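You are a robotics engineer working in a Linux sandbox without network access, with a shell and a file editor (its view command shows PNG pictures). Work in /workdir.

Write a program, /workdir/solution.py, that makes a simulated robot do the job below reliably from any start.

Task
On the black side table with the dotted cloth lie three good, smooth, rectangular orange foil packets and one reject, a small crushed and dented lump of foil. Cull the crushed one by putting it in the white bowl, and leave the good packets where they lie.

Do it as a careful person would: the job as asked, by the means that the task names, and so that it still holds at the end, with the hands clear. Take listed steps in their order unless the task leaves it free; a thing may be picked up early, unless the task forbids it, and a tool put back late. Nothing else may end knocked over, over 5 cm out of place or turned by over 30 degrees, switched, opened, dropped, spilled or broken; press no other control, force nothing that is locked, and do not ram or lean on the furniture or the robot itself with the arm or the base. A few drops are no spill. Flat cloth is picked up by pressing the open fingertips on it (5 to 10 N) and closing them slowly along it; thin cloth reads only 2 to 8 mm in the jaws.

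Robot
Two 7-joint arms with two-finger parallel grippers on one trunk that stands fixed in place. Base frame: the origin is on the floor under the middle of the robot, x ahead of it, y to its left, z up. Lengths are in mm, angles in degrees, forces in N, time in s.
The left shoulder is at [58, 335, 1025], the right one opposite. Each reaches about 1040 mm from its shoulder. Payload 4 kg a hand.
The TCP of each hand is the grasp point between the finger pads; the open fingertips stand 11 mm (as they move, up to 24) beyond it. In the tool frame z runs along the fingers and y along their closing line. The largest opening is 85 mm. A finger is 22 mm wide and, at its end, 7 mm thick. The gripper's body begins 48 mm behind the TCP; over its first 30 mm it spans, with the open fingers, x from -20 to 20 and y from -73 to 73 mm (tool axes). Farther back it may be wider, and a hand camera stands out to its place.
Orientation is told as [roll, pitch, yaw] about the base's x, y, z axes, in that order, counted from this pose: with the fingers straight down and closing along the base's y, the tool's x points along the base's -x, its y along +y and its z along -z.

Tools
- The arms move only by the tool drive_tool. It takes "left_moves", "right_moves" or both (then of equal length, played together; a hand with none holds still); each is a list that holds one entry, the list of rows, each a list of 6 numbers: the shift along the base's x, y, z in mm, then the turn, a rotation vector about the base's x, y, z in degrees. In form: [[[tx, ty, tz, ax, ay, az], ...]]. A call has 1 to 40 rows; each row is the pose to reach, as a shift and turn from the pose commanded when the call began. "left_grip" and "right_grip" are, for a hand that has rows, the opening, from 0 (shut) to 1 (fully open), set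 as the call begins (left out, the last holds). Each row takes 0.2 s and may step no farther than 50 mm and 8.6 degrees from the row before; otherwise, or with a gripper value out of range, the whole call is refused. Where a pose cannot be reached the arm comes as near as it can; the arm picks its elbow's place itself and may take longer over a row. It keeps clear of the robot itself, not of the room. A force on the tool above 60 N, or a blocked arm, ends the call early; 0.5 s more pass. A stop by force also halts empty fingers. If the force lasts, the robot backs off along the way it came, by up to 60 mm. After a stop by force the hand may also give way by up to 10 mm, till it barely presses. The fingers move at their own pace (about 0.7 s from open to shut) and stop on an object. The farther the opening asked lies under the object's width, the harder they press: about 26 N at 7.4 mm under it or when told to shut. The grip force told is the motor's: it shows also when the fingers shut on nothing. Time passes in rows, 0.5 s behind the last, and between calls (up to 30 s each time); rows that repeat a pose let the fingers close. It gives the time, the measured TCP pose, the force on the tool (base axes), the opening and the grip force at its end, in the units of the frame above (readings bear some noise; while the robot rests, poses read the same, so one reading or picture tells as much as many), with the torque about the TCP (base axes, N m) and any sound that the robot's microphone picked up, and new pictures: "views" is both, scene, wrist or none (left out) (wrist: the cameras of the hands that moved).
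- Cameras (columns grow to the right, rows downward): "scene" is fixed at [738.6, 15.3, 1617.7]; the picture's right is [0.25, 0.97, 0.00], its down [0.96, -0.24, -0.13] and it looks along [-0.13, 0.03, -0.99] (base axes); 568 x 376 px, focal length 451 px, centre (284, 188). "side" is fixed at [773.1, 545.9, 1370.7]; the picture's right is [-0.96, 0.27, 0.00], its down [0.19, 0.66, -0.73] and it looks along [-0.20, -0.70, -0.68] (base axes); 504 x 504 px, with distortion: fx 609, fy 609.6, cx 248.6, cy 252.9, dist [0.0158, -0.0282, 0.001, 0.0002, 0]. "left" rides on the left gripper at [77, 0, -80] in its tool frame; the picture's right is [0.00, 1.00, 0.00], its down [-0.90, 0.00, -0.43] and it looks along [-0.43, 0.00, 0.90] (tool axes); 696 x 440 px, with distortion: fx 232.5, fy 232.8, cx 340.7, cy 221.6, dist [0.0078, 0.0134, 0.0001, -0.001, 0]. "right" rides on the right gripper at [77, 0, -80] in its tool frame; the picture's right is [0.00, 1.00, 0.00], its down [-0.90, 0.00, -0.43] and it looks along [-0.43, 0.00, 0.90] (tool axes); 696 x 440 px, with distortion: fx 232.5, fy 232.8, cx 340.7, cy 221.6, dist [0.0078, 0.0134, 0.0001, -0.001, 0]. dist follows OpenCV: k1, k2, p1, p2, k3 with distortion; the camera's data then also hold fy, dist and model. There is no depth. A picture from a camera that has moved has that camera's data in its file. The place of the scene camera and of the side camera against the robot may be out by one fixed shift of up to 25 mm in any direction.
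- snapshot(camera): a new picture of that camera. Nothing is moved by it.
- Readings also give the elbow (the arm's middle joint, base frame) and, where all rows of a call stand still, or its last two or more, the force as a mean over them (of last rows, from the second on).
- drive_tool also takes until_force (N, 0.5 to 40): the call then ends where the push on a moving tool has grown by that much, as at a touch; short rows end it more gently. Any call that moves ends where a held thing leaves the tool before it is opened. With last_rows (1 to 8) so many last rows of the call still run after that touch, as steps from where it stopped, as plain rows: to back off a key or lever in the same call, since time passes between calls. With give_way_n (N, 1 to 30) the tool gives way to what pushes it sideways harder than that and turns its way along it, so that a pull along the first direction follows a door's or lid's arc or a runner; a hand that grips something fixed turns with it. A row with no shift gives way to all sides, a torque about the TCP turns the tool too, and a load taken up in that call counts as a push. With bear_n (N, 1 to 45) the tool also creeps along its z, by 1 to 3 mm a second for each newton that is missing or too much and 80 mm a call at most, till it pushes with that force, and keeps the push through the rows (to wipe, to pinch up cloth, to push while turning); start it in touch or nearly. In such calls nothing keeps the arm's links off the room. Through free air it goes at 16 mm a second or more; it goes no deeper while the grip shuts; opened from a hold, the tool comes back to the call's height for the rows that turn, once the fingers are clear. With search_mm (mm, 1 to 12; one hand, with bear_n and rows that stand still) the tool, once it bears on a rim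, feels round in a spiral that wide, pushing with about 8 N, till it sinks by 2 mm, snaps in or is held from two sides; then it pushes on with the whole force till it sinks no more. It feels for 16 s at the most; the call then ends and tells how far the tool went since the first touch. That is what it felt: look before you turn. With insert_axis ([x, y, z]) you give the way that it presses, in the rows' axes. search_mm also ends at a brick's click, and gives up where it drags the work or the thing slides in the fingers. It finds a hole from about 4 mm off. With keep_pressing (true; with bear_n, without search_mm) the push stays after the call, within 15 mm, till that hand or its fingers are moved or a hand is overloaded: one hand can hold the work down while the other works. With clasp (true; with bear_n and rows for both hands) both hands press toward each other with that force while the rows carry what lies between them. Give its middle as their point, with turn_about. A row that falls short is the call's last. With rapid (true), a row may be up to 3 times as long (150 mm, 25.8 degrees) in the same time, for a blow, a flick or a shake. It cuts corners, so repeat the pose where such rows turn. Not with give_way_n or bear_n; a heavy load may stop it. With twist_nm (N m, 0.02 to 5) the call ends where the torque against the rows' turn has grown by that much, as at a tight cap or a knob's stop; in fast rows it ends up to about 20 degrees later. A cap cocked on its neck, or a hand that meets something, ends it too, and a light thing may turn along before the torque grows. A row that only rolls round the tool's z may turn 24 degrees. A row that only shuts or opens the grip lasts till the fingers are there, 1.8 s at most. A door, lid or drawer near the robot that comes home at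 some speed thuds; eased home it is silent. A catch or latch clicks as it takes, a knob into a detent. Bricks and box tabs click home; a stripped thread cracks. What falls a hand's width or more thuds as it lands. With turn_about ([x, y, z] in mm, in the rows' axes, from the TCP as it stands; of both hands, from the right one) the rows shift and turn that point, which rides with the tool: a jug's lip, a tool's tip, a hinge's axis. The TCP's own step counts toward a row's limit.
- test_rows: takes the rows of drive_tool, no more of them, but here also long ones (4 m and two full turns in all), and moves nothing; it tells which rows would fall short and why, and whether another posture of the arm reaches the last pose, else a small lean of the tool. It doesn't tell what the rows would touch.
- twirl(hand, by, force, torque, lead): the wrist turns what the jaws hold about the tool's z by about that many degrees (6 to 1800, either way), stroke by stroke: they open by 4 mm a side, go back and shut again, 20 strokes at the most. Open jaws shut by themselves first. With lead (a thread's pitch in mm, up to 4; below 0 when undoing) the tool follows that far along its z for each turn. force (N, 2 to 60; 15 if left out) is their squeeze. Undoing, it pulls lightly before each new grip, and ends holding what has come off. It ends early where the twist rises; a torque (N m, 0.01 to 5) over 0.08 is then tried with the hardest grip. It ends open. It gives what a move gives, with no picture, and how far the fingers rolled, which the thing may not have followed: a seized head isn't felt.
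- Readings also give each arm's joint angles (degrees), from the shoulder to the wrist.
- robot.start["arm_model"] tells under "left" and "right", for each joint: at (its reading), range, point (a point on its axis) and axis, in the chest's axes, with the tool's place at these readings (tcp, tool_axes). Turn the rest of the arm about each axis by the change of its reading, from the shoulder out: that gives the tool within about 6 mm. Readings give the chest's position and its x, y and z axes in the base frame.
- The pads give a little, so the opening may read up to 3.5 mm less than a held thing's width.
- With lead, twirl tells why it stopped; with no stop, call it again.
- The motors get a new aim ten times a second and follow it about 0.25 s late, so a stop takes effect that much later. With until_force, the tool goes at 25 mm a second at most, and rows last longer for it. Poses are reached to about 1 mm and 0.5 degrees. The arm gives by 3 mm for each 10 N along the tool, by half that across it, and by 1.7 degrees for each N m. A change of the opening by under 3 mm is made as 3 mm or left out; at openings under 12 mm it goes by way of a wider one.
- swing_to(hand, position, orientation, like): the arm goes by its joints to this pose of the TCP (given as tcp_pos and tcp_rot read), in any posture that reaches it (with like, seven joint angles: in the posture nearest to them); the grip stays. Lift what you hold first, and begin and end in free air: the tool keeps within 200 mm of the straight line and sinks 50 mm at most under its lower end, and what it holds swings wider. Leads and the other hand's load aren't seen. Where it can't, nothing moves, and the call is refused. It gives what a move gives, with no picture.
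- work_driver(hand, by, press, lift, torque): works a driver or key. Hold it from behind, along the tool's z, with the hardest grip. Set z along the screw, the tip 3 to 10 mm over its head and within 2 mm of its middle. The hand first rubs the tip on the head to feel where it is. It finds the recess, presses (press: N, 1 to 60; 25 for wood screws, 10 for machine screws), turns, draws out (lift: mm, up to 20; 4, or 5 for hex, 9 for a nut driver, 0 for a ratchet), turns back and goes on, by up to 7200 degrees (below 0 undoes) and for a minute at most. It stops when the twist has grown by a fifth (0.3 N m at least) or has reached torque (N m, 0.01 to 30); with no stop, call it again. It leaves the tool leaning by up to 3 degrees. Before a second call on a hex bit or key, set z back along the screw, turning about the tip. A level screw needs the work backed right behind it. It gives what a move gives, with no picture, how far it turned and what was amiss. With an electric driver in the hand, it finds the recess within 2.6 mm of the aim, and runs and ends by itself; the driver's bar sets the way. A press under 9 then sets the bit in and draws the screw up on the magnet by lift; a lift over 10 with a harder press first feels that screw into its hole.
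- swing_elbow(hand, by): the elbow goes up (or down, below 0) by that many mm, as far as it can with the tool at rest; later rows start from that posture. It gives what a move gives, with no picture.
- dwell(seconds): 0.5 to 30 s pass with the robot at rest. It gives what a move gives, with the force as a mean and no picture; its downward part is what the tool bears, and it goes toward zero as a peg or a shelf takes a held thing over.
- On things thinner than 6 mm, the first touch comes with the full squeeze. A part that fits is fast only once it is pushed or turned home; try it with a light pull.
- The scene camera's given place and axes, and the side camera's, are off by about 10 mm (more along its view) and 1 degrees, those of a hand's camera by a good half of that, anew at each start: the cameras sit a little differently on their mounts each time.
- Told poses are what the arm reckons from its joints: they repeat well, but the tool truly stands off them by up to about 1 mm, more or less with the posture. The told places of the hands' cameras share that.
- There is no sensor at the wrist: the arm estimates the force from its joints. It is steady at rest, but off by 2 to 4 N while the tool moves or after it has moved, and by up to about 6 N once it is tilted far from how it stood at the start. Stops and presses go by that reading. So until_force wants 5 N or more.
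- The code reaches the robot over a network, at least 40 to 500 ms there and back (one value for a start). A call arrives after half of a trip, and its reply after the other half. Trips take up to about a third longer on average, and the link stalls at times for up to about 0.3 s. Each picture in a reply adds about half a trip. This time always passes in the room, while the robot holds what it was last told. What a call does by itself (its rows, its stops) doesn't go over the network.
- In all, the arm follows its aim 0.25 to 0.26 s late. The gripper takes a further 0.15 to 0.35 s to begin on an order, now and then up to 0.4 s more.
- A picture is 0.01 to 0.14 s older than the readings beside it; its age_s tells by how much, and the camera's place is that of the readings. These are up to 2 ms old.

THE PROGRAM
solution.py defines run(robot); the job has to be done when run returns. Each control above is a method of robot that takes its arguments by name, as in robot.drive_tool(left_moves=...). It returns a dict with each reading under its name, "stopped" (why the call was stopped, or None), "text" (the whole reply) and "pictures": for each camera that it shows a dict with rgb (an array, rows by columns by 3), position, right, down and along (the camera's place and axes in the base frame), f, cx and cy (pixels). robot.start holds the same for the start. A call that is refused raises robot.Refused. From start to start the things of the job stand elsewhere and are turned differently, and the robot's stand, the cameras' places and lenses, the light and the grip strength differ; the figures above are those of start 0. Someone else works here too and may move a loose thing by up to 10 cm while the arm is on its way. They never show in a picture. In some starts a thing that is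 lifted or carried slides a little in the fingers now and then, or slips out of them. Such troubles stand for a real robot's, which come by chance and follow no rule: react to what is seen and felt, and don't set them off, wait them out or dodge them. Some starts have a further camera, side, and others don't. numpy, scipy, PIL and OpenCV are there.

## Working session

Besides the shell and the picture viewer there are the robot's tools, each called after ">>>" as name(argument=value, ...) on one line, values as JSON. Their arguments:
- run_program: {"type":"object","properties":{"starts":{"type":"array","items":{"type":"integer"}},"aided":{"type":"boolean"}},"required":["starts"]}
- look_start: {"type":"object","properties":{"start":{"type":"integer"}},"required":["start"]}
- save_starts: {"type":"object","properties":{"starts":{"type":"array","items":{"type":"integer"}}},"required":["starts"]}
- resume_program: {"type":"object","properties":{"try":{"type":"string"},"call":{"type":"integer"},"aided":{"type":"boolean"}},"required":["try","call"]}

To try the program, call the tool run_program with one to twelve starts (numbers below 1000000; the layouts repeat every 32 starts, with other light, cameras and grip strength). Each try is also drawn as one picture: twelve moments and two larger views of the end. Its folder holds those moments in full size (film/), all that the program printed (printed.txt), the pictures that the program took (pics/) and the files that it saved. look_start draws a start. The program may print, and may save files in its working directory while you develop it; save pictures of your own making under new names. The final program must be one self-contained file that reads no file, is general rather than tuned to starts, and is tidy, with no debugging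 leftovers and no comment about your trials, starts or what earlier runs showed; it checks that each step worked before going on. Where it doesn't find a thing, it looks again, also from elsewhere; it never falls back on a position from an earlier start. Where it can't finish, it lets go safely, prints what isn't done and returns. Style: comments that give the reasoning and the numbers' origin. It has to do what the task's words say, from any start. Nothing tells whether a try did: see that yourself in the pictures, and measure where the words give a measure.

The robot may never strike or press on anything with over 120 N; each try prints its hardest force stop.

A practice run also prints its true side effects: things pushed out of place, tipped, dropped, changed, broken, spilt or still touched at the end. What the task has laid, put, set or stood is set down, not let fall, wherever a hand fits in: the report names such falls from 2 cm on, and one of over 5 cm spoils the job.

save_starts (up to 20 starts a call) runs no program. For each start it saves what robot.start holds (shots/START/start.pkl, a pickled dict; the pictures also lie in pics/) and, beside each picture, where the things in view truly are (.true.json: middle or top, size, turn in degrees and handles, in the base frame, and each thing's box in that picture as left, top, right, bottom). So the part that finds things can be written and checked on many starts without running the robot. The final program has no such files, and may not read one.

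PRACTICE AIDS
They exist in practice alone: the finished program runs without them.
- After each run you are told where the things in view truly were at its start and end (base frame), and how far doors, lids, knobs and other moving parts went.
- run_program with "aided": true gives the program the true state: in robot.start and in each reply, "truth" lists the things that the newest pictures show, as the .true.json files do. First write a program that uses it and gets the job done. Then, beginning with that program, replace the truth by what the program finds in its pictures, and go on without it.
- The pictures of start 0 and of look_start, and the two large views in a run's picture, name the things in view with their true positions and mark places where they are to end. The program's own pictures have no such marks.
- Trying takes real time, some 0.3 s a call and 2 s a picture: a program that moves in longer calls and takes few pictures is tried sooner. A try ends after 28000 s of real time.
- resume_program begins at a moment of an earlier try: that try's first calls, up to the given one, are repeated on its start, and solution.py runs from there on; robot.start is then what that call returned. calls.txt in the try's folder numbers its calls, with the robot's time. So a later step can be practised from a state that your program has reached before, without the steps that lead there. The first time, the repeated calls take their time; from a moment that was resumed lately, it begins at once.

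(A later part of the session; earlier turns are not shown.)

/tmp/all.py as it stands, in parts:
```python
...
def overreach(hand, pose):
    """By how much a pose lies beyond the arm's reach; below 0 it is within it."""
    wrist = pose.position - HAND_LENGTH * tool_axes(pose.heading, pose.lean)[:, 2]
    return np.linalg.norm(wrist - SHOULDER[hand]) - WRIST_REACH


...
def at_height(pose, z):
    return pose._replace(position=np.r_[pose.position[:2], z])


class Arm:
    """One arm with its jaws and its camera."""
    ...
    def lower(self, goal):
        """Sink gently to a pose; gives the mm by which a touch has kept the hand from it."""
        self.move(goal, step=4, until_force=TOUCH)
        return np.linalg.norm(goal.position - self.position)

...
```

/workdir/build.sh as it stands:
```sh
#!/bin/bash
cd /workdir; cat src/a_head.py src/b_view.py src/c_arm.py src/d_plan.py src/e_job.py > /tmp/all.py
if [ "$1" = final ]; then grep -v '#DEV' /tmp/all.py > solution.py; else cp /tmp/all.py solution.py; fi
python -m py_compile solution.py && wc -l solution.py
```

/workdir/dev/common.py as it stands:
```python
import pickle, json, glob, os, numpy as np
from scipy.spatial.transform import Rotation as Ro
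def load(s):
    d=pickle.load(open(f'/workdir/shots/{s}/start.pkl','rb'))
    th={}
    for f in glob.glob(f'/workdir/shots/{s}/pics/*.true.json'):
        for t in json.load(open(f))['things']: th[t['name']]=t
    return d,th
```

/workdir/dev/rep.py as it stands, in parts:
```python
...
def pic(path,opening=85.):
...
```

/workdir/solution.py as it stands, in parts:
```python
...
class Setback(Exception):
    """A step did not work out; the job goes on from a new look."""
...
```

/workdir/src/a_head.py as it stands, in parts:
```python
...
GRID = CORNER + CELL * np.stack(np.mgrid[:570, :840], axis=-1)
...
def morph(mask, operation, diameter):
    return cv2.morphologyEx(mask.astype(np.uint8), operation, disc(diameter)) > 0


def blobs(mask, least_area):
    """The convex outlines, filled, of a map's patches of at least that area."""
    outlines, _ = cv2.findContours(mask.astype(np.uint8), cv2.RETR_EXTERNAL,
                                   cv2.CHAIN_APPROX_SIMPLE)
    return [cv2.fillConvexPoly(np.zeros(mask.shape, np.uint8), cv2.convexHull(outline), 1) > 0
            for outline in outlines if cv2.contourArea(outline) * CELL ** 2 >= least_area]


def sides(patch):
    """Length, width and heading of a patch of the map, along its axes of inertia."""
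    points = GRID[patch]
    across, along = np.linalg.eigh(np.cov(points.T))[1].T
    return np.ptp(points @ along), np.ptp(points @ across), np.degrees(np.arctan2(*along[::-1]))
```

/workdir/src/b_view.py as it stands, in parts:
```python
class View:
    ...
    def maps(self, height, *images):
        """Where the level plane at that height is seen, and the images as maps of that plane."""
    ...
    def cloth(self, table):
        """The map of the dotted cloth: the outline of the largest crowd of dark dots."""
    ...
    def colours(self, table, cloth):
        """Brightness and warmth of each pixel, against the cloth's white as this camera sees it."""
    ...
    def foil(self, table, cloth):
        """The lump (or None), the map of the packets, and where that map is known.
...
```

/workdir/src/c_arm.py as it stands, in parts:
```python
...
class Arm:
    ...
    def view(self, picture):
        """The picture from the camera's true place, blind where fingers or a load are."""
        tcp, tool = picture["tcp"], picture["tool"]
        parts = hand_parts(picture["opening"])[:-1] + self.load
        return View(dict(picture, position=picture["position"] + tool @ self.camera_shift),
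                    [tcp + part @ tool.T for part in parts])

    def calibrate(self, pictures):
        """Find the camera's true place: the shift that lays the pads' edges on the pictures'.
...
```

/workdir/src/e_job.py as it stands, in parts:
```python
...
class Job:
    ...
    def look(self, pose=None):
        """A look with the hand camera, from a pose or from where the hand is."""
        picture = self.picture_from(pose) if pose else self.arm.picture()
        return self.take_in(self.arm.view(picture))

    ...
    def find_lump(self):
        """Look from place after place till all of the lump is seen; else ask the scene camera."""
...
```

```bash
cd /workdir && cat src/e_job.py
```

```text
VERBOSE = False #DEV
class Job:
    """What is known of the table, and the steps of the job."""

    def __init__(self, robot):
        self.robot = robot
        self.arms = {hand: Arm(robot, hand) for hand in SHOULDER}
        self.arm = None  # the one that is over the table
        self.setbacks = dict.fromkeys(SHOULDER, 0)
        self.table = USUAL_TABLE_HEIGHT
        self.cloth = self.packets = np.zeros(GRID.shape[:2], bool)
        self.lump = self.bowl = None  # where they were last seen
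        self.grasp = None  # the pose in which the lump was taken

    @property
    def heights(self):
        return relief(self.packets, self.bowl)

    @property
    def travel_height(self):
        """Of the TCP: what hangs up to 35 mm under it passes 20 mm over the bowl."""
        return self.table + BOWL_HEIGHT + 55

    def take_in(self, view):
        """Bring the maps and places up to date; gives the lump and bowl that this view shows."""
        self.cloth = max(blobs(self.cloth | view.cloth(self.table), 0), key=np.sum,
                         default=self.cloth)
        lump, packets, seen = view.foil(self.table, self.cloth)
        bowl = view.bowl(self.table, self.cloth)
        self.packets = np.where(seen, packets, self.packets)
        if self.arm and getattr(self, "fine", 0): #DEV
            if lump and lump.whole and self.lump and np.linalg.norm(lump.centre - self.lump.centre) > 12 and (self.bowl is None or np.linalg.norm(lump.centre[:2] - self.bowl) > 47): print("LUMP MOVED", np.round(lump.centre - self.lump.centre)[:2], end=" ") #DEV
            if bowl is not None and self.bowl is not None and np.linalg.norm(bowl - self.bowl) > 12: print("BOWL MOVED", np.round(bowl - self.bowl), end=" ") #DEV
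        elif self.arm and lump and self.lump and np.linalg.norm(lump.centre - self.lump.centre) > 45: print("LUMP moved?", np.round(lump.centre - self.lump.centre)[:2], end=" ") #DEV
        self.fine = self.arm is not None and (getattr(self, "fine", 0) or bowl is not None) #DEV
        if lump and (lump.whole or self.lump is None):
            self.lump = lump
        self.bowl = self.bowl if bowl is None else bowl
        if VERBOSE: print("   look", lump and (np.round(lump.centre[:2]), round(lump.heading), bool(lump.whole)), bowl, round(view.fit.max(), 2)) #DEV
        return lump, bowl

    def truth(self): #DEV
        if "truth" not in self.robot.start: return #DEV
        a = self.arm; t = [t for t in self.robot.snapshot(camera=a.hand)["truth"] if "wad" in t["name"]] #DEV
        if t: print("   wad in tool", np.round((t[0]["centre"] - a.position) @ a.axes), round(line_angle(t[0]["yaw"] - a.pose.heading)), t[0]["tilt"], a.force) #DEV
    def glance(self):
        """A rough look with the scene camera, the arms out of its way."""
        for arm in self.arms.values():
            arm.stand_aside()
        self.arm = None
        self.take_in(View(self.robot.snapshot(camera="scene")["pictures"]["scene"]))

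    def travel(self, goal, **options):
        """Up, across and down, so that nothing on the table is brushed."""
        self.arm.rise(self.travel_height)
        if goal.position[2] < self.travel_height - 3:
            self.arm.go(at_height(goal, self.travel_height), step=20)
        self.arm.go(goal, **options)

    def picture_from(self, pose):
        """A pose nearby does as well, since a picture comes with its camera's place."""
        self.travel(pose, slack=60, opening=None if self.arm.load else FULL_OPENING)
        return self.arm.picture()

    def look(self, pose=None):
        """A look with the hand camera, from a pose or from where the hand is."""
        picture = self.picture_from(pose) if pose else self.arm.picture()
        return self.take_in(self.arm.view(picture))

    def viewpoint(self, spot):
        """With the camera upright and 330 mm over the table, and the spot clear of the fingers."""
        heading = bearing(self.arm.hand, spot)
        position = np.r_[spot[:2], self.table + 230] - 50 * direction(heading)
        return within_reach(self.arm.hand, Pose(position, heading, 25.0))

    def viewpoints(self, first):
        """That over the first spot, if there is one, then some all over the table's near half."""
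        middle = GRID[self.cloth].mean(axis=0) if self.cloth.any() else GRID.mean(axis=(0, 1))
        spots = [middle + offset for offset in product((-150, 0), (0, 200, -200))]
        return [self.viewpoint(spot) for spot in [first] + spots if spot is not None]

    def survey(self, hand):
        """Bring that hand over the table, and measure its camera's place and the table's height."""
        arm = self.arms[hand]
        if arm is not self.arm:
            for other in self.arms.values():
                other.stand_aside()
            self.arm = arm
            arm.get_ready()
        # 100 mm apart, the next dot cannot pass for the right one within 80 mm of height.
        middle = self.viewpoints(self.lump and self.lump.centre)[0]
        aside = 50 * direction(middle.heading + 90)
        pictures = [self.picture_from(middle._replace(position=middle.position + side * aside))
                    for side in (1, -1)]
        arm.calibrate(pictures)
        views = [arm.view(picture) for picture in pictures]
        self.table = table_height(*views)
        print(hand, self.table, end=" ") #DEV
        self.cloth = np.zeros_like(self.cloth)  # the scene camera's is too rough to be kept
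        for view in views:
            self.take_in(view)

    def find_lump(self):
        """Look from place after place till all of the lump is seen; else ask the scene camera."""
        for pose in self.viewpoints(self.lump and self.lump.centre):
            lump, _ = self.look(pose)
            if lump and not lump.whole:
                lump, _ = self.look(self.viewpoint(lump.centre))
            if lump and lump.whole:
                return
        self.glance()
        raise Setback("the crushed lump is not to be seen")

    def find_bowl(self):
        for pose in self.viewpoints(self.bowl):
            if self.look(pose)[1] is not None:
                return
        raise Setback("the bowl is not to be seen")

    def best_hand(self):
        """The hand with the easiest grasp and the lowest release; else one that can push."""
        def cost(hand):
            # A change of hands is worth some cost, or two setbacks of the hand at work.
            total = 3 * self.setbacks[hand] - 6 * (self.arms[hand] is self.arm)
            if self.lump is None:
                return total
            grasp = plan_grasp(hand, self.lump, self.table, self.heights)
            if grasp is None:
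                push = plan_push(hand, self.lump, self.table, self.heights, self.cloth)
                return total + NO_GRASP * (1 if push else 2)
            release = self.plan_bowl(hand, grasp.pose, held_lump(self.lump, grasp.pose))
            return total + grasp.cost + (release.cost / 3 if release else 40)

        return min(SHOULDER, key=cost)

    def plan_bowl(self, hand, grasp, load):
        if self.bowl is None:
            return None
        return plan_release(hand, self.bowl, grasp, load, self.table, self.heights)

    def push_free(self):
        """Slide a lump that cannot be grasped to where it can."""
        arm = self.arm
        stroke = plan_push(arm.hand, self.lump, self.table, self.heights, self.cloth)
        if stroke is None:
            raise Setback(f"the {arm.hand} hand can neither grasp the lump nor push it free")
        print("PUSH", np.round(self.lump.centre[:2]), round(self.lump.heading), np.round(stroke[-1].position - stroke[0].position)[:2], round(stroke[0].heading), stroke[0].lean, end=" ") #DEV
        self.travel(at_height(stroke[0], self.travel_height), opening=0)
        if arm.lower(stroke[0]) < 3:
            arm.move(stroke[-1], step=4, until_force=TOUCH)
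            arm.shift(stroke[0].position - stroke[1].position)  # off it, before rising
        arm.rise(self.travel_height)

    def straddle(self):
        """Bring the open jaws down astride the lump, and get it square and centred in them."""
        arm, plan = self.arm, None
        for _ in range(16):
            plan = plan_grasp(arm.hand, self.lump, self.table, self.heights, plan)
            if plan is None:
                raise Setback(f"the {arm.hand} hand has no way to the lump")
            print(f"g(l{plan.pose.lean} o{plan.opening} s{round(line_angle(plan.pose.heading - self.lump.heading))})", end=" ") #DEV
            # From here the fingertips clear the lump by 20 mm and the camera sees all of it.
            hover = at_height(plan.pose, plan.pose.position[2] + 45)
            if arm.is_at(hover, slack=20):
                arm.go(hover, opening=plan.opening)
                short = arm.lower(plan.pose)
                if short < 3 and self.square_up():
                    return
                if 3 <= short < 15:  # a touch too low for a packet or the lump: it is the table
                    self.table += short + PAD_CLEARANCE
                arm.set_jaws(plan.opening)
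                arm.rise(hover.position[2])
            else:
                self.travel(hover, opening=FULL_OPENING, until_force=TOUCH)
            lump, _ = self.look()
            if not (lump and lump.whole):
                self.find_lump()
        raise Setback("the lump does not come to lie between the jaws")

    def misfit(self):
        """Look by how many mm and degrees the lump lies off its place between the jaws."""
        pose, (lump, _) = self.arm.pose, self.look()
        if lump is None:
            return np.inf, np.inf
        self.lump = lump
        self.truth() #DEV
        ideal = grasp_pose(lump, self.table, pose.heading, pose.lean)
        print("m", np.round((ideal.position - pose.position) @ np.array([direction(pose.heading), direction(pose.heading + 90)]).T).astype(int), round(line_angle(lump.heading - pose.heading)), end=" ") #DEV
        return (np.linalg.norm(ideal.position - pose.position),
                abs(line_angle(lump.heading - pose.heading)))

    def square_up(self):
        """Nudge the lump, if it lies between the jaws; tells whether it can then be gripped."""
        offset, skew = self.misfit()
        if offset > 8 or skew > 42:
            return False
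        # Between pads 20 mm long it spans a third of a mm more for each degree of skew.
        loose = LUMP_SIZE[1] + skew / 3 + 3.5
        for opening in (loose + 3.3, loose):
            self.arm.shuffle(opening)
        offset, skew = self.misfit()
        return offset < 7 and skew < 7

    def look_at_load(self):
        """See whether the jaws still hold the lump; gives the bowl, if that is in view too."""
        arm = self.arm
        view = arm.view(arm.picture())
        points = skin(arm.load)
        core = 0.8 * points + 0.2 * points.mean(axis=0)
        if not view.shows_foil(arm.position + core @ arm.axes.T, self.table, self.cloth):
            arm.load = []
        return self.take_in(view)[1]

    def pick(self):
        """Take the lump lightly, lift it, and see that it has come along."""
        arm = self.arm
        self.straddle()
        arm.close_lightly()
        print(" ".join(arm.log[2:]), end=" "); self.truth() #DEV
        self.grasp, arm.load = arm.pose, held_lump(self.lump, arm.pose)
        arm.rise(self.travel_height)
        self.truth() #DEV
        self.look_at_load()
        if not arm.load:
            raise Setback("the lump has not come up with the jaws")

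    def lower_and_open(self, plan):
        """Tells whether the lump was let go: a hand that is held up by 15 mm or more keeps it."""
        arm = self.arm
        if arm.lower(plan.pose) < 15:
            print("sq", round(np.mean([self.robot.dwell(seconds=.5)[arm.hand + "_finger_force"] for _ in range(4)]), 1), end=" ") #DEV
            arm.set_jaws(plan.opening)
            arm.load = []
        arm.rise(self.travel_height)
        return not arm.load

    def put_in_bowl(self):
        """Carry the lump over the bowl, look whether that is still there, and set the lump down."""
        arm, confirmed = self.arm, False
        for _ in range(5):
            aim, plan = self.bowl, self.plan_bowl(arm.hand, self.grasp, arm.load)
            if plan is None:
                raise Setback(f"the {arm.hand} hand does not reach into the bowl")
            print(f"rel(c{plan.cost:.0f} l{plan.pose.lean})", end=" ") #DEV
            self.travel(at_height(plan.pose, self.travel_height), step=20)
            bowl = self.look_at_load()
            if not arm.load:
                raise Setback("the lump has slipped from the jaws")
            in_place = confirmed if bowl is None else np.linalg.norm(bowl - aim) < 6
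            if in_place and self.lower_and_open(plan):
                return
            if bowl is None:  # gone, or hidden by the hand: look from higher up
                self.find_bowl()
                confirmed = np.linalg.norm(self.bowl - aim) < 6
        raise Setback("the lump cannot be brought down into the bowl")

    def set_down(self):
        """Put a held lump on free cloth where both hands reach well, for either to take it up."""
        arm = self.arm
        room = elbow_room(self.cloth, self.heights)
        # 70 mm of room take the lump and the open fingers; 800 mm ahead both arms lean little.
        badness = 10 * np.maximum(70 - room, 0) + np.linalg.norm(GRID - (800, 0), axis=2)
        spot = GRID[np.unravel_index(np.argmin(badness), badness.shape)]
        plan = plan_release(arm.hand, spot, self.grasp, arm.load, self.table, self.heights)
        plan = plan or Plan(0, self.grasp, RELEASE_OPENING)
        self.travel(at_height(plan.pose, self.travel_height), step=20)
        if not self.lower_and_open(plan):
            raise Setback("the lump cannot be set down")
        self.lump = self.lump._replace(centre=np.r_[plan.pose.position[:2], self.lump.centre[2]])

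    def let_go(self):
        """Get the hand up and empty, from whatever state a setback has left it in."""
        arm = self.arm
        if arm is None:
            return
        if not arm.load and arm.opening < RELEASE_OPENING - 1:
            arm.set_jaws(RELEASE_OPENING)
        arm.rise(self.travel_height)
        if arm.load:
            self.look_at_load()
        if arm.load:
            self.set_down()

    def is_done(self):
        """Whether the lump was last seen inside the bowl's rim by half its own width."""
        return np.linalg.norm(self.lump.centre[:2] - self.bowl) < RIM_RADIUS - LUMP_SIZE[1] / 2

    def attempt(self):
        """One go at the job, from whatever state; tells whether the lump is seen in the bowl."""
        self.let_go()
        self.survey(self.best_hand())
        self.find_bowl()
        self.find_lump()
        if self.is_done():
            return True
        if self.best_hand() != self.arm.hand:
            raise Setback("the other hand is better placed")
        if plan_grasp(self.arm.hand, self.lump, self.table, self.heights) is None:
            self.push_free()
            return False
        self.pick()
        self.put_in_bowl()
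        lump, bowl = self.look(self.viewpoint(self.bowl))
        return lump is not None and bowl is not None and self.is_done()

    def guarded(self, step):
        """Do a step; a setback in it is told, and counts against the hand at work."""
        try:
            return step()
        except (Setback, self.robot.Refused) as setback:
            print(f"Setback: {setback}")
            if self.arm:
                self.setbacks[self.arm.hand] += 1
            return False


def run(robot):
    job = Job(robot)
    job.guarded(job.glance)
    done = any(job.guarded(job.attempt) for _ in range(10))
    job.guarded(job.let_go)
    print("The crushed lump lies in the bowl." if done else
          "Not done: the crushed lump was not seen to lie in the bowl.")
```

```bash
cd /workdir && ls runs/049_start300022 && ls runs/049_start300022/pics | wc -l && head -80 runs/049_start300022/calls.txt | cut -c1-200
```

```text
calls.txt
film
film.png
pics
printed.txt
solution.py
174
1 2.0 s drive_tool
2 3.6 s drive_tool
3 3.8 s snapshot
4 6.2 s drive_tool
5 15.4 s swing_to
6 19.3 s drive_tool
7 19.4 s snapshot
8 21.3 s drive_tool
9 21.4 s snapshot
10 30.0 s drive_tool
11 30.1 s snapshot
12 32.9 s drive_tool
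13 33.0 s snapshot
14 36.9 s drive_tool
15 40.0 s drive_tool
16 40.2 s snapshot
17 42.7 s drive_tool
18 45.1 s drive_tool
19 45.3 s snapshot
20 48.6 s drive_tool
21 51.8 s drive_tool
22 51.9 s snapshot
23 54.5 s drive_tool
24 56.7 s drive_tool
25 56.8 s snapshot
26 60.2 s drive_tool
27 63.3 s drive_tool
28 63.4 s snapshot
29 66.0 s drive_tool
30 68.6 s drive_tool
31 68.8 s snapshot
32 72.1 s drive_tool
33 75.2 s drive_tool
34 75.3 s snapshot
35 77.8 s drive_tool
36 80.3 s drive_tool
37 80.4 s snapshot
38 83.7 s drive_tool
39 86.8 s drive_tool
40 87.0 s snapshot
41 89.4 s drive_tool
42 91.8 s drive_tool
43 92.0 s snapshot
44 95.3 s drive_tool
45 98.4 s drive_tool
46 98.6 s snapshot
47 101.0 s drive_tool
48 103.4 s drive_tool
49 103.5 s snapshot
50 106.8 s drive_tool
51 110.0 s drive_tool
52 110.1 s snapshot
53 112.5 s drive_tool
54 115.0 s drive_tool
55 115.1 s snapshot
56 118.6 s drive_tool
57 121.8 s drive_tool
58 121.9 s snapshot
59 124.3 s drive_tool
60 126.8 s drive_tool
61 126.9 s snapshot
62 130.3 s drive_tool
63 133.4 s drive_tool
64 133.6 s snapshot
65 136.1 s drive_tool
66 138.3 s drive_tool
67 138.5 s snapshot
68 141.8 s drive_tool
69 145.0 s drive_tool
70 145.1 s snapshot
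71 147.6 s drive_tool
72 150.1 s drive_tool
73 150.2 s snapshot
74 153.6 s drive_tool
75 156.7 s drive_tool
76 156.9 s snapshot
77 159.3 s drive_tool
78 161.7 s drive_tool
79 161.8 s snapshot
80 165.2 s drive_tool
```

View /workdir/runs/049_start300022/film.png

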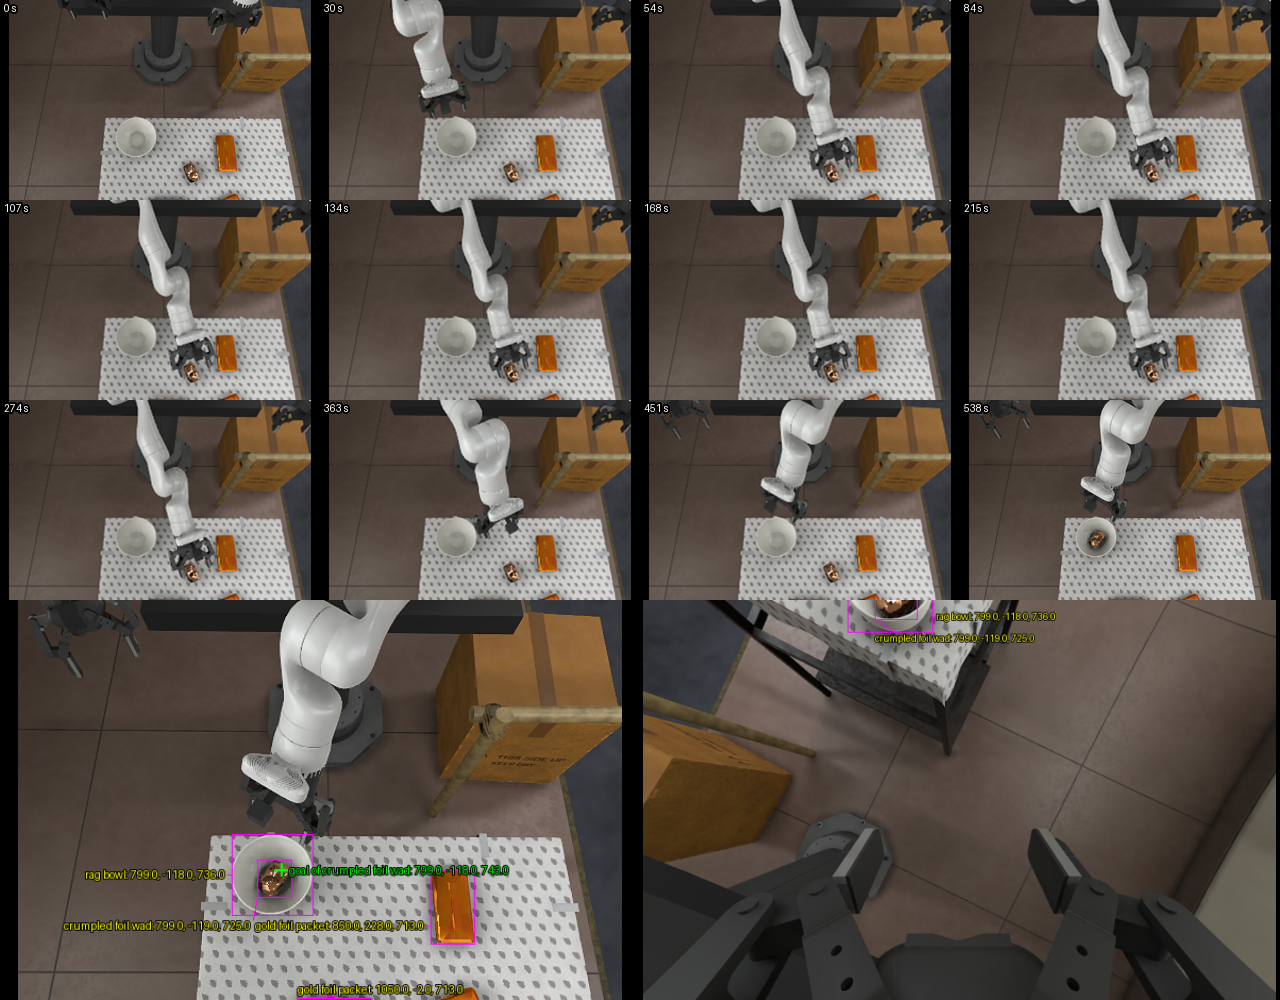

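```bash
cd /workdir && cp solution.py final_v1.py && ./build.sh && ls runs/049_start300022/pics | head -30
```

```text
1014 solution.py
000_left.json
000_left.png
000_right.json
000_right.png
000_scene.json
000_scene.png
000_side.json
000_side.png
003_scene.json
003_scene.png
008_right.json
008_right.png
011_right.json
011_right.png
014_right.json
014_right.png
016_right.json
016_right.png
020_right.json
020_right.png
024_right.json
024_right.png
028_right.json
028_right.png
032_right.json
032_right.png
036_right.json
036_right.png
040_right.json
040_right.png
```

>>> run_program(starts=[300022], aided=true)

```text
start 300022: the program ran to its end; ended at 537 s after 281 calls; force stops 0; side effects: none; picture: runs/050_start300022/film.png
truly, at the start (base frame, mm): crumpled foil wad middle [923.0, 89.0, 717.0], turned -159.0 degrees; rag bowl middle [799.0, -118.0, 736.0], turned -18.0 degrees
truly, at the end (base frame, mm): crumpled foil wad middle [799.0, -119.0, 725.0], turned 147.0 degrees; rag bowl middle [799.0, -118.0, 736.0], turned -18.0 degrees; gold foil packet middle [1050.0, -2.0, 713.0], turned -90.0 degrees; gold foil packet middle [850.0, 228.0, 713.0], turned 0.0 degrees
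right 703.0 g(l55 o75 s0) g(l55 o75 s0) g(l55 o75 s0) g(l55 o70 s0) g(l55 o75 s0) g(l55 o75 s0) g(l55 o75 s0) g(l55 o75 s0) g(l55 o75 s0) g(l55 o75 s0) g(l55 o75 s0) g(l55 o75 s0) g(l55 o75 s0) g(l55 o75 s0) g(l55 o75 s0) g(l55 o75 s0) Setback: the lump does not come to lie between the jaws
right 703.0 g(l55 o75 s0) g(l55 o75 s0) g(l55 o75 s0) g(l55 o75 s0) g(l55 o75 s0) g(l55 o75 s0) g(l55 o75 s0) g(l55 o75 s0) g(l55 o75 s0) g(l55 o75 s0) g(l55 o75 s0) g(l55 o75 s0) g(l55 o75 s0) g(l55 o75 s0) g(l55 o75 s0) g(l55 o75 s0) Setback: the lump does not come to lie between the jaws
left 705.0 g(l50 o75 s0) g(l50 o75 s0)    wad in tool [-7.  2. 13.] 2 0 [0.4, 3.4, 0.6]
m [0 0] 0    wad in tool [-9. -1. 11.] 0 0 [-0.6, 2.7, -0.9]
m [-3  3] -2 52.5/0.1 51.4/0.6 51.4/0.4 51.1/1.3    wad in tool [-9. -0. 11.] -1 0 [-0.7, 2.5, -0.5]
   wad in tool [-9.  0. 11.] -1 0 [-0.4, 2.7, -2.3]
f 0.83 rel(c39 l30) f 0.92 sq 0.9 The crushed lump lies in the bowl.
```

```bash
cd /workdir && head -24 runs/050_start300022/calls.txt && cat > /tmp/tail.py <<'EOF'


def run(robot):
    arm = Arm(robot, "right")
    print(robot.start["text"])
    orig = robot.drive_tool
    class R:
        Refused = robot.Refused
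        def drive_tool(self, **k):
            r = orig(**k); print("--", r["stopped"], r["right_tcp_pos"], r["right_tcp_rot"], r["right_ft_force"], r["right_ft_torque"], r["right_joint angles"], r["right_elbow"]); print(r["text"][:400]); return r
        def __getattr__(self, n): return getattr(robot, n)
    arm.robot = R()
    p = arm.pose
    goal = at_height(p, p.position[2]-45)
    print(p, overreach("right", goal))
    print(robot.test_rows(right_moves=[[[0,0,-45,0,0,0]]])["text"])
    print(arm.lower(goal))
    robot.snapshot(camera="scene"); robot.snapshot(camera="side"); robot.snapshot(camera="right")
    print(robot.dwell(seconds=1)["right_ft_force"])
EOF
cat /tmp/all.py /tmp/tail.py > solution.py
```

```text
1 2.0 s drive_tool
2 3.6 s drive_tool
3 3.8 s snapshot
4 6.0 s drive_tool
5 15.2 s swing_to
6 18.9 s drive_tool
7 19.0 s snapshot
8 20.9 s drive_tool
9 21.0 s snapshot
10 28.3 s drive_tool
11 28.4 s snapshot
12 31.2 s drive_tool
13 31.3 s snapshot
14 35.0 s drive_tool
15 38.2 s drive_tool
16 38.3 s snapshot
17 40.7 s drive_tool
18 43.1 s drive_tool
19 43.3 s snapshot
20 46.6 s drive_tool
21 49.7 s drive_tool
22 49.9 s snapshot
23 52.3 s drive_tool
24 54.7 s drive_tool
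```

>>> resume_program(try="runs/050_start300022", call=16, aided=true)

```text
start 300022: the program ran to its end; ended at 44 s after 6 calls; force stops 0; side effects: none; picture: runs/051_start300022/film.png
truly, at the start (base frame, mm): crumpled foil wad middle [923.0, 89.0, 717.0], turned -159.0 degrees; rag bowl middle [799.0, -118.0, 736.0], turned -18.0 degrees
truly, at the end (base frame, mm): crumpled foil wad middle [923.0, 89.0, 717.0], turned -159.0 degrees; rag bowl middle [799.0, -118.0, 736.0], turned -18.0 degrees; gold foil packet middle [850.0, 228.0, 713.0], turned 0.0 degrees; gold foil packet middle [1050.0, -2.0, 713.0], turned -90.0 degrees; gold foil packet middle [1050.0, 198.0, 713.0], turned -70.0 degrees
taken
Pose(position=array([919.6,  88.6, 773.4]), heading=np.float64(20.3276625690155), lean=np.float64(55.000871854933706)) -9.697176106200459
every row is in reach
-- None [919.7, 88.6, 728.8] [0.3, 55.2, -159.5] [-2.3, 1.0, -1.1] [0.22, -0.34, 0.06] [29.4, 87.6, 7.0, 28.0, 18.5, 10.6, -28.9] [428.9, -128.1, 1040.8]
clock: 41.9
left_tcp_pos: [499.8, 379.7, 1018.5]
left_tcp_rot: [0.1, -0.1, -0.1]
left_ft_force: [0.1, 0.8, -0.9]
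left_mean force: [0.04, 0.84, -0.9]
left_ft_torque: [-0.05, -0.05, -0.03]
left_opening: 85.1
left_finger_force: 0.0
left_joint angles: [-35.2, 25.4, -43.2, 86.4, 17.8, 75.1, 170.2]
left_elbow: [200.0, 437.9, 1406.9]
right_tcp_pos: [919.7, 88.6, 728.8]
right_tcp_rot: [0.3, 55.2, -159.5]

0.4123105625617495
[-2.3, 1.0, -1.1]
```

```bash
cd /workdir && ./build.sh && ls runs/050_start300022/pics | sed -n 9,40p; cat runs/050_start300022/pics/020_right.json; ls dev; cat dev/q15.py | head -40
```

```text
1014 solution.py
003_scene.json
003_scene.png
008_right.json
008_right.png
011_right.json
011_right.png
014_right.json
014_right.png
016_right.json
016_right.png
020_right.json
020_right.png
024_right.json
024_right.png
028_right.json
028_right.png
032_right.json
032_right.png
036_right.json
036_right.png
040_right.json
040_right.png
044_right.json
044_right.png
048_right.json
048_right.png
052_right.json
052_right.png
056_right.json
056_right.png
060_right.json
060_right.png
{"position": [898.5, 80.7, 882.6], "right": [0.3472, -0.9378, -0.0039], "down": [-0.8168, -0.3004, -0.4926], "along": [0.4608, 0.1742, -0.8703], "f": 232.5, "cx": 340.7, "cy": 221.6, "fy": 232.8, "dist": [0.0078, 0.0134, 0.0001, -0.001, 0], "model": "radial", "age_s": 0.081}X.pkl
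a.png
common.py
explore1.py
head.py
ls.py
m_left_0.png
m_left_16.png
m_scene_0.png
m_scene_16.png
m_side_0.png
mont.py
off.pkl
p1.py
p2.py
q1.py
q10.py
q11.py
q12.py
q13.py
q14.py
q15.py
q2.py
q3.py
q4.py
q5.py
q6.py
q7.py
q8.py
q9.py
reach.py
reach2.py
rep.py
t1.py
t2.py
t3.py
tile.py
from rep import *
out=[]
for run,i,op in [('045_start2077',-6,51),('045_start2059',15,75),('045_start2059',16,60),('045_start2069',14,85)]:
    fs=sorted(glob.glob(f'../runs/{run}/pics/*_left.png')); arm=Arm.__new__(Arm); arm.load=[]; arm.calibrate([pic(f) for f in fs[1:3]])
    cl=arm.view(pic(fs[1])).cloth(702); v=arm.view(pic(fs[i],op)); b,w=v.colours(702,cl)
    im=np.zeros(b.shape+(3,),np.uint8); im[:]=np.clip(b*200,0,255)[...,None]
    im[(w>0.12)]=(0,140,255); im[(w<=0.12)&(b<0.15)]=(255,0,0); im[(w<=0.12)&(b<0.08)]=(0,0,255); im[~v.clear]//=2
    out.append(im)
cv2.imwrite('a.png',np.vstack([np.hstack(out[:2]),np.hstack(out[2:])]))
```

View /workdir/runs/050_start300022/pics/020_right.png

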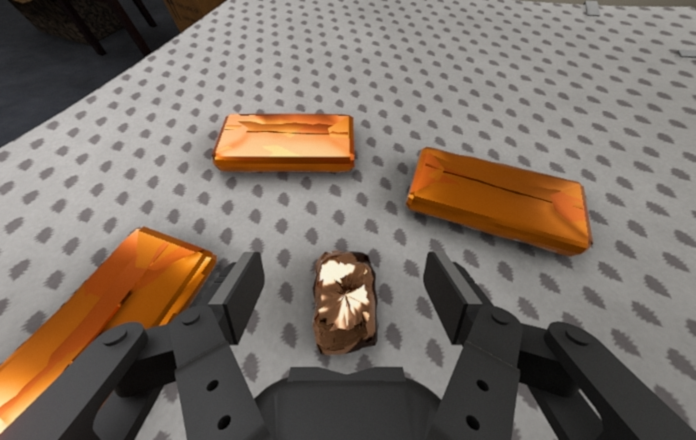

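```bash
cd /workdir/dev && cat rep.py && cat > q16.py <<'EOF'
from rep import *
run='050_start300022'
fs=sorted(glob.glob(f'../runs/{run}/pics/*_right.png')); arm=Arm.__new__(Arm); arm.load=[]; arm.calibrate([pic(f) for f in fs[1:3]])
print(arm.camera_shift)
cl=np.zeros(GRID.shape[:2],bool)
for f in fs[1:6]:
    v=arm.view(pic(f)); cl=max(blobs(cl|v.cloth(703),0),key=np.sum)
    print(f, v.foil(703,cl)[0])
seen,b,w=v.maps(718,*v.colours(703,cl))
warm = morph((w > 0.12) & seen, cv2.MORPH_OPEN, 3)
brown = warm & (w < 0.55) & (b < 0.65)
warm&=cl
for patch in blobs(morph(warm, cv2.MORPH_CLOSE, 9), 600):
    print(GRID[patch].mean(0), sides(patch), brown[patch].mean(), (w[patch]>0.6).mean(), (b[patch]>0.9).mean(), seen[morph(patch, cv2.MORPH_DILATE, 12) & ~patch].mean())
im=np.zeros(b.shape+(3,),np.uint8); im[:]=np.clip(b*200,0,255)[...,None]
im[warm]=(0,140,255); im[brown]=(0,50,120); im[~seen]//=2
cv2.imwrite('a.png',cv2.resize(im[230:500,300:620],None,fx=3,fy=3,interpolation=0))
EOF
python q16.py
```

```text
from common import *
from PIL import Image
np.set_printoptions(suppress=True,linewidth=200,precision=1)
exec(''.join(l for n in('a_head','b_view','c_arm','d_plan') for l in open(f'/workdir/src/{n}.py') if 'print(' not in l))
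def pic(path,opening=85.):
    p=json.load(open(path.replace('.png','.json'))); p={k:np.array(v) if isinstance(v,list) else v for k,v in p.items()}
    p['rgb']=np.array(Image.open(path).convert('RGB'))
    folder=os.path.dirname(path); hand=path.split('_')[-1][:-4]
    if hand in SHOULDER:
        C=np.array([p['right'],p['down'],p['along']]).T; L=np.array([[0,1,0],[-.9026,0,-.4305],[-.4305,0,.9026]]).T
        U,_,Vt=np.linalg.svd(C@L.T); p['tool']=U@Vt; p['tcp']=p['position']-p['tool']@[76.6,0,-80.3]; p['opening']=opening
    return p
[-2.8 -1.6 -9.2]
../runs/050_start300022/pics/008_right.png Lump(centre=array([923.7,  90.8, 718. ]), heading=np.float64(-160.24734115287836), whole=np.True_)
../runs/050_start300022/pics/011_right.png Lump(centre=array([923.5,  90.4, 718. ]), heading=np.float64(-159.83054256423955), whole=np.True_)
../runs/050_start300022/pics/014_right.png Lump(centre=array([923.3,  89.6, 718. ]), heading=np.float64(-158.84939711383214), whole=np.True_)
../runs/050_start300022/pics/016_right.png Lump(centre=array([924. ,  90.5, 718. ]), heading=np.float64(-159.31961485755338), whole=np.True_)
../runs/050_start300022/pics/020_right.png Lump(centre=array([923.8,  90.2, 718. ]), heading=np.float64(-159.10540079235324), whole=np.False_)
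[1049.3   -2.2] (np.float64(142.99999093868828), np.float64(84.75957197255696), np.float64(89.30354113908895)) 0.08469998070615474 0.8064827320084893 0.0007717538105344395 0.9007633587786259
[1048.   193.4] (np.float64(148.9297942442871), np.float64(92.19458397840913), np.float64(117.72988774626371)) 0.07768529528339278 0.24455013872374157 0.46095917558462146 0.6970740103270223
[923.8  90.2] (np.float64(64.74172408165919), np.float64(45.12272404742296), np.float64(-159.10540079235324)) 0.6328059950041632 0.0 0.23896752706078267 0.8131487889273357
[872.8 237.6] (np.float64(121.74303743773169), np.float64(72.08489950124078), np.float64(165.0789922280103)) 0.027422990232907587 0.804282494365139 0.07625845229151014 0.5118534482758621
```

View /workdir/dev/a.png

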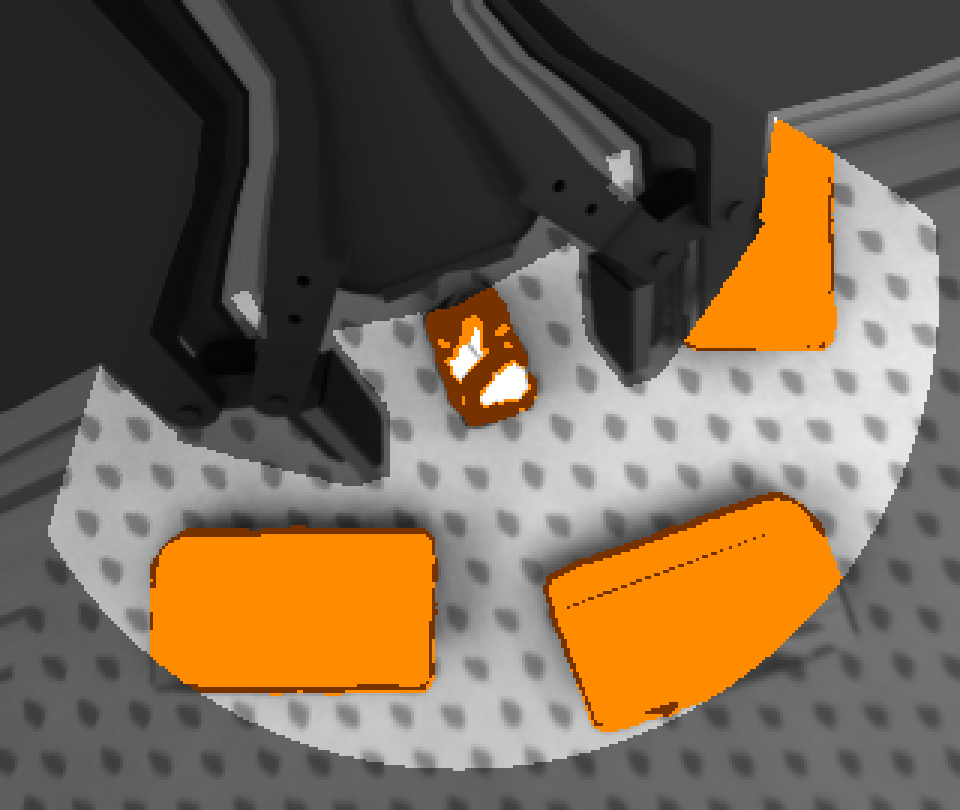

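```bash
cd /workdir && python - <<'EOF'
p='src/e_job.py'; s=open(p).read()
s=s.replace("""            lump, _ = self.look()
            if not (lump and lump.whole):
                self.find_lump()
        raise Setback("the lump does not come""","""            # A hand that leans far hides the lump's near end; it must then be where it was.
            lump, _ = self.look()
            if lump is None or np.linalg.norm(lump.centre - self.lump.centre) > 10:
                self.find_lump()
        raise Setback("the lump does not come""")
s=s.replace("clear the lump by 20 mm and the camera sees all of it.","clear the lump by 20 mm and the camera sees it between them.")
open(p,'w').write(s)
EOF
./build.sh; awk 'length>100 && !/#DEV/' solution.py
```

```text
1015 solution.py
```

>>> run_program(starts=[300022,300054,300086], aided=true)

```text
start 300022: the program ran to its end; ended at 120 s after 70 calls; force stops 0; side effects: none; picture: runs/052_start300022/film.png
truly, at the start (base frame, mm): crumpled foil wad middle [923.0, 89.0, 717.0], turned -159.0 degrees; rag bowl middle [799.0, -118.0, 736.0], turned -18.0 degrees
truly, at the end (base frame, mm): crumpled foil wad middle [799.0, -118.0, 725.0], turned -170.0 degrees; rag bowl middle [799.0, -118.0, 736.0], turned -18.0 degrees; gold foil packet middle [1050.0, -2.0, 713.0], turned -90.0 degrees; gold foil packet middle [850.0, 228.0, 713.0], turned 0.0 degrees
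right 703.0 g(l55 o75 s0) g(l55 o75 s0)    wad in tool [-7.  1.  9.] 1 0 [-1.0, 0.1, -0.4]
m [-1  0] 0    wad in tool [-9. -3.  6.] 0 0 [-1.1, 1.1, 0.2]
m [-3  3] -2 52.5/0.1 51.4/0.5 51.4/0.2 51.1/1.2    wad in tool [-9. -1.  7.] -1 0 [-1.1, 1.1, 0.3]
   wad in tool [-9. -1.  7.] -1 1 [-1.2, -0.3, -2.1]
f 0.84 rel(c41 l30) f 0.91 sq 1.1 The crushed lump lies in the bowl.

start 300054: the program ran to its end; ended at 128 s after 70 calls; force stops 0; side effects: none; picture: runs/052_start300054/film.png
truly, at the start (base frame, mm): crumpled foil wad middle [923.0, 89.0, 717.0], turned -159.0 degrees; rag bowl middle [799.0, -118.0, 736.0], turned -18.0 degrees
truly, at the end (base frame, mm): crumpled foil wad middle [799.0, -119.0, 725.0], turned 148.0 degrees; rag bowl middle [799.0, -118.0, 736.0], turned -18.0 degrees; gold foil packet middle [1050.0, -2.0, 713.0], turned -90.0 degrees; gold foil packet middle [850.0, 228.0, 713.0], turned 0.0 degrees
left 703.0 g(l50 o75 s0) g(l50 o75 s0)    wad in tool [-5.  2. 12.] 2 0 [-3.5, -0.1, -1.2]
m [ 0 -1] 0    wad in tool [-8. -2.  9.] -1 0 [-4.1, -0.5, -0.9]
m [-4  3] -3 52.4/0.1 51.5/0.6 51.5/0.3 51.1/1.5    wad in tool [-8.  0.  9.] -2 0 [-4.0, -1.3, -0.1]
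   wad in tool [-8.  0.  9.] -2 0 [-4.2, -1.9, -0.6]
f 0.93 rel(c40 l30) f 0.93 sq 1.5 The crushed lump lies in the bowl.

start 300086: the program ran to its end; ended at 113 s after 65 calls; force stops 0; side effects: none; picture: runs/052_start300086/film.png
truly, at the start (base frame, mm): crumpled foil wad middle [923.0, 89.0, 717.0], turned -159.0 degrees; rag bowl middle [799.0, -118.0, 736.0], turned -18.0 degrees
truly, at the end (base frame, mm): crumpled foil wad middle [799.0, -119.0, 725.0], turned 148.0 degrees; rag bowl middle [799.0, -118.0, 736.0], turned -18.0 degrees; gold foil packet middle [1050.0, -2.0, 713.0], turned -90.0 degrees; gold foil packet middle [850.0, 228.0, 713.0], turned 0.0 degrees
left 704.0 g(l50 o75 s0) g(l50 o70 s0)    wad in tool [-7.  1. 12.] 1 0 [1.1, -1.1, 2.8]
m [0 0] -1    wad in tool [-9. -2. 10.] 0 0 [2.1, -0.3, 2.0]
m [-3  4] -2 52.5/0.1 51.7/0.3 51.2/1.3    wad in tool [-9. -0. 10.] -2 0 [2.1, -0.4, 2.2]
   wad in tool [-9. -0. 10.] -2 1 [1.6, -0.5, 1.1]
f 0.82 rel(c39 l30) f 0.92 sq 1.2 The crushed lump lies in the bowl.
```

```bash
cd /workdir && cat fault.sh; ls; ./fault.sh moved; tail -60 solution.py
```

```text
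#!/bin/bash
cd /workdir; ./build.sh; cat src/y_fault.py >> solution.py; echo "MODES = '$*'.split()" >> solution.py; python -m py_compile solution.py
__pycache__
build.sh
dev
fault.sh
final_v1.py
pics
runs
shots
solution.py
src
start0
1015 solution.py
            if self.arm:
                self.setbacks[self.arm.hand] += 1
            return False


def run(robot):
    job = Job(robot)
    job.guarded(job.glance)
    done = any(job.guarded(job.attempt) for _ in range(10))
    job.guarded(job.let_go)
    print("The crushed lump lies in the bowl." if done else
          "Not done: the crushed lump was not seen to lie in the bowl.")


# ---- fault injection (development only)
import zlib
_rng = None
_once = set()
def first(key):
    new = key not in _once; _once.add(key); return new
_put, _run, _straddle, _survey, _plan_bowl, _glance = Job.put_in_bowl, run, Job.straddle, Job.survey, Job.plan_bowl, Job.glance
def put(self):
    arm = self.arm
    if MODE == "drop" and first("drop"):
        goal = at_height(self.plan_bowl(arm.hand, self.grasp, arm.load).pose, self.travel_height)
        d = np.linalg.norm(goal.position - arm.position); share = (d - _rng.uniform(85, 115)) / d
        arm.go(Pose(*[a + share * np.subtract(b, a) for a, b in zip(arm.pose, goal)]), step=20)
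        arm.set_jaws(58); arm.set_jaws(50.8); print(f"[drop {d * (1 - share):.0f} from bowl]", end=" ")
    if MODE == "moved" and first("bowl"):
        self.bowl = self.bowl + 90 * direction(_rng.uniform(0, 360))[:2]
    _put(self)
def straddle(self):
    if MODE == "moved" and first("lump"):
        self.lump = self.lump._replace(centre=self.lump.centre + 95 * direction(_rng.uniform(0, 360)), heading=self.lump.heading + _rng.uniform(-60, 60))
    if MODE == "table" and first("table"):
        self.table = 702 - int(_rng.integers(3, 16)); print("table", self.table, end=" ")
    _straddle(self)
def plan_bowl(self, hand, grasp, load):
    if MODE == "relay" and self.arm and self.arm.load and first("relay"):
        self.setbacks[hand] += 5
        return None
    return _plan_bowl(self, hand, grasp, load)
def glance(self):
    if MODE == "blind":
        raise Setback("no scene camera")
    _glance(self)
Job.put_in_bowl, Job.straddle, Job.plan_bowl, Job.glance = put, straddle, plan_bowl, glance
def stop(self):
    if MODE == "table": raise SystemError
    return _close(self)
_close = Arm.close_lightly
Arm.close_lightly = stop
Job.truth = lambda self: None
def run(robot):
    global _rng, MODE
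    _rng = np.random.default_rng(zlib.crc32(robot.start["pictures"]["scene"]["rgb"].tobytes()))
    MODE = MODES[_rng.integers(len(MODES))]; print(MODE, end=": ")
    try: _run(robot)
    except SystemError: pass
MODES = 'moved'.split()
```

>>> run_program(starts=[2070,2102,2093,2094], aided=true)

```text
start 2070: the program ran to its end; ended at 130 s after 74 calls; force stops 0; side effects: none; picture: runs/053_start2070/film.png
truly, at the start (base frame, mm): crumpled foil wad middle [923.0, 89.0, 717.0], turned -159.0 degrees; rag bowl middle [799.0, -118.0, 736.0], turned -18.0 degrees
truly, at the end (base frame, mm): crumpled foil wad middle [799.0, -118.0, 725.0], turned -166.0 degrees; rag bowl middle [799.0, -118.0, 736.0], turned -18.0 degrees; gold foil packet middle [1050.0, -2.0, 713.0], turned -90.0 degrees; gold foil packet middle [850.0, 228.0, 713.0], turned 0.0 degrees
moved: right 701.0 g(l55 o80 s30) LUMP MOVED [-38.  87.] g(l55 o75 s0) g(l55 o75 s0) m [0 1] -2 m [-1  3] -5 52.5/0.1 51.5/0.5 51.5/0.8 51.2/1.2 f 0.84 rel(c40 l30) f 0.99 BOWL MOVED [-7. 88.] rel(c40 l30) f 0.96 sq 1.8 The crushed lump lies in the bowl.

start 2102: the program ran to its end; ended at 167 s after 76 calls; force stops 0; side effects: none; picture: runs/053_start2102/film.png
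truly, at the start (base frame, mm): crumpled foil wad middle [923.0, 89.0, 717.0], turned -159.0 degrees; rag bowl middle [799.0, -118.0, 736.0], turned -18.0 degrees
truly, at the end (base frame, mm): crumpled foil wad middle [800.0, -119.0, 725.0], turned -166.0 degrees; rag bowl middle [799.0, -118.0, 736.0], turned -18.0 degrees; gold foil packet middle [1050.0, -2.0, 713.0], turned -90.0 degrees; gold foil packet middle [850.0, 228.0, 713.0], turned 0.0 degrees
moved: right 702.0 Setback: the right hand has no way to the lump
right 702.0 LUMP MOVED [-93.  20.] g(l50 o75 s0) g(l50 o75 s5) m [0 1] -6 m [-3  4] -2 52.5/0.1 51.5/0.7 51.5/0.4 51.2/0.9 f 0.88 rel(c40 l30) f 0.98 BOWL MOVED [ 56. -74.] rel(c39 l30) f 0.93 sq 1.2 The crushed lump lies in the bowl.

start 2093: the program ran to its end; ended at 144 s after 79 calls; force stops 0; side effects: none; picture: runs/053_start2093/film.png
truly, at the start (base frame, mm): crumpled foil wad middle [827.0, 211.0, 717.0], turned -40.0 degrees; rag bowl middle [828.0, -122.0, 736.0], turned 7.0 degrees
truly, at the end (base frame, mm): crumpled foil wad middle [833.0, -126.0, 728.0], turned -33.0 degrees; rag bowl middle [828.0, -122.0, 736.0], turned 7.0 degrees; gold foil packet middle [1052.0, 100.0, 713.0], turned -90.0 degrees
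moved: left 704.0 g(l45 o75 s10) LUMP MOVED [-88.  29.] g(l35 o70 s0) g(l35 o75 s0) m [0 0] 1 m [2 1] -3 52.4/0.1 51.6/0.3 51.6/0.2 51.6/0.4 51.3/1.3 f 0.86 rel(c44 l40) f 0.89 BOWL MOVED [-58. -70.] rel(c40 l35) f 0.9 sq 1.1 The crushed lump lies in the bowl.

start 2094: the program ran to its end; ended at 150 s after 76 calls; force stops 0; side effects: none; picture: runs/053_start2094/film.png
truly, at the start (base frame, mm): crumpled foil wad middle [798.0, 50.0, 717.0], turned -175.0 degrees; rag bowl middle [701.0, -172.0, 736.0], turned 159.0 degrees
truly, at the end (base frame, mm): crumpled foil wad middle [700.0, -174.0, 725.0], turned 144.0 degrees; rag bowl middle [701.0, -172.0, 736.0], turned 159.0 degrees; gold foil packet middle [950.0, -42.0, 713.0], turned -90.0 degrees; gold foil packet middle [750.0, 188.0, 713.0], turned 0.0 degrees
moved: left 703.0 Setback: the left hand has no way to the lump
left 704.0 LUMP MOVED [ 68. -64.] g(l25 o75 s0) g(l25 o75 s0) m [0 0] 0 m [-3  3] -2 52.4/0.1 51.5/0.5 51.5/0.5 51.3/1.2 f 0.92 rel(c32 l20) f 0.9 BOWL MOVED [88. -2.] rel(c33 l20) f 0.89 sq 1.3 The crushed lump lies in the bowl.
```

```bash
cd /workdir && ./build.sh final && md5sum solution.py && grep -c -i -E 'DEV|truth|fault inj|open\(' solution.py; awk 'length>100' solution.py; diff final_v1.py solution.py; cp solution.py final_v2.py
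```

```text
988 solution.py
32b25a719f0eaebdcb02cd7ba01d9274  solution.py
3
832c832
<             # From here the fingertips clear the lump by 20 mm and the camera sees all of it.
---
>             # From here the fingertips clear the lump by 20 mm and the camera sees it between them.
844a845
>             # A hand that leans far hides the lump's near end; it must then be where it was.
846c847
<             if not (lump and lump.whole):
---
>             if lump is None or np.linalg.norm(lump.centre - self.lump.centre) > 10:
```

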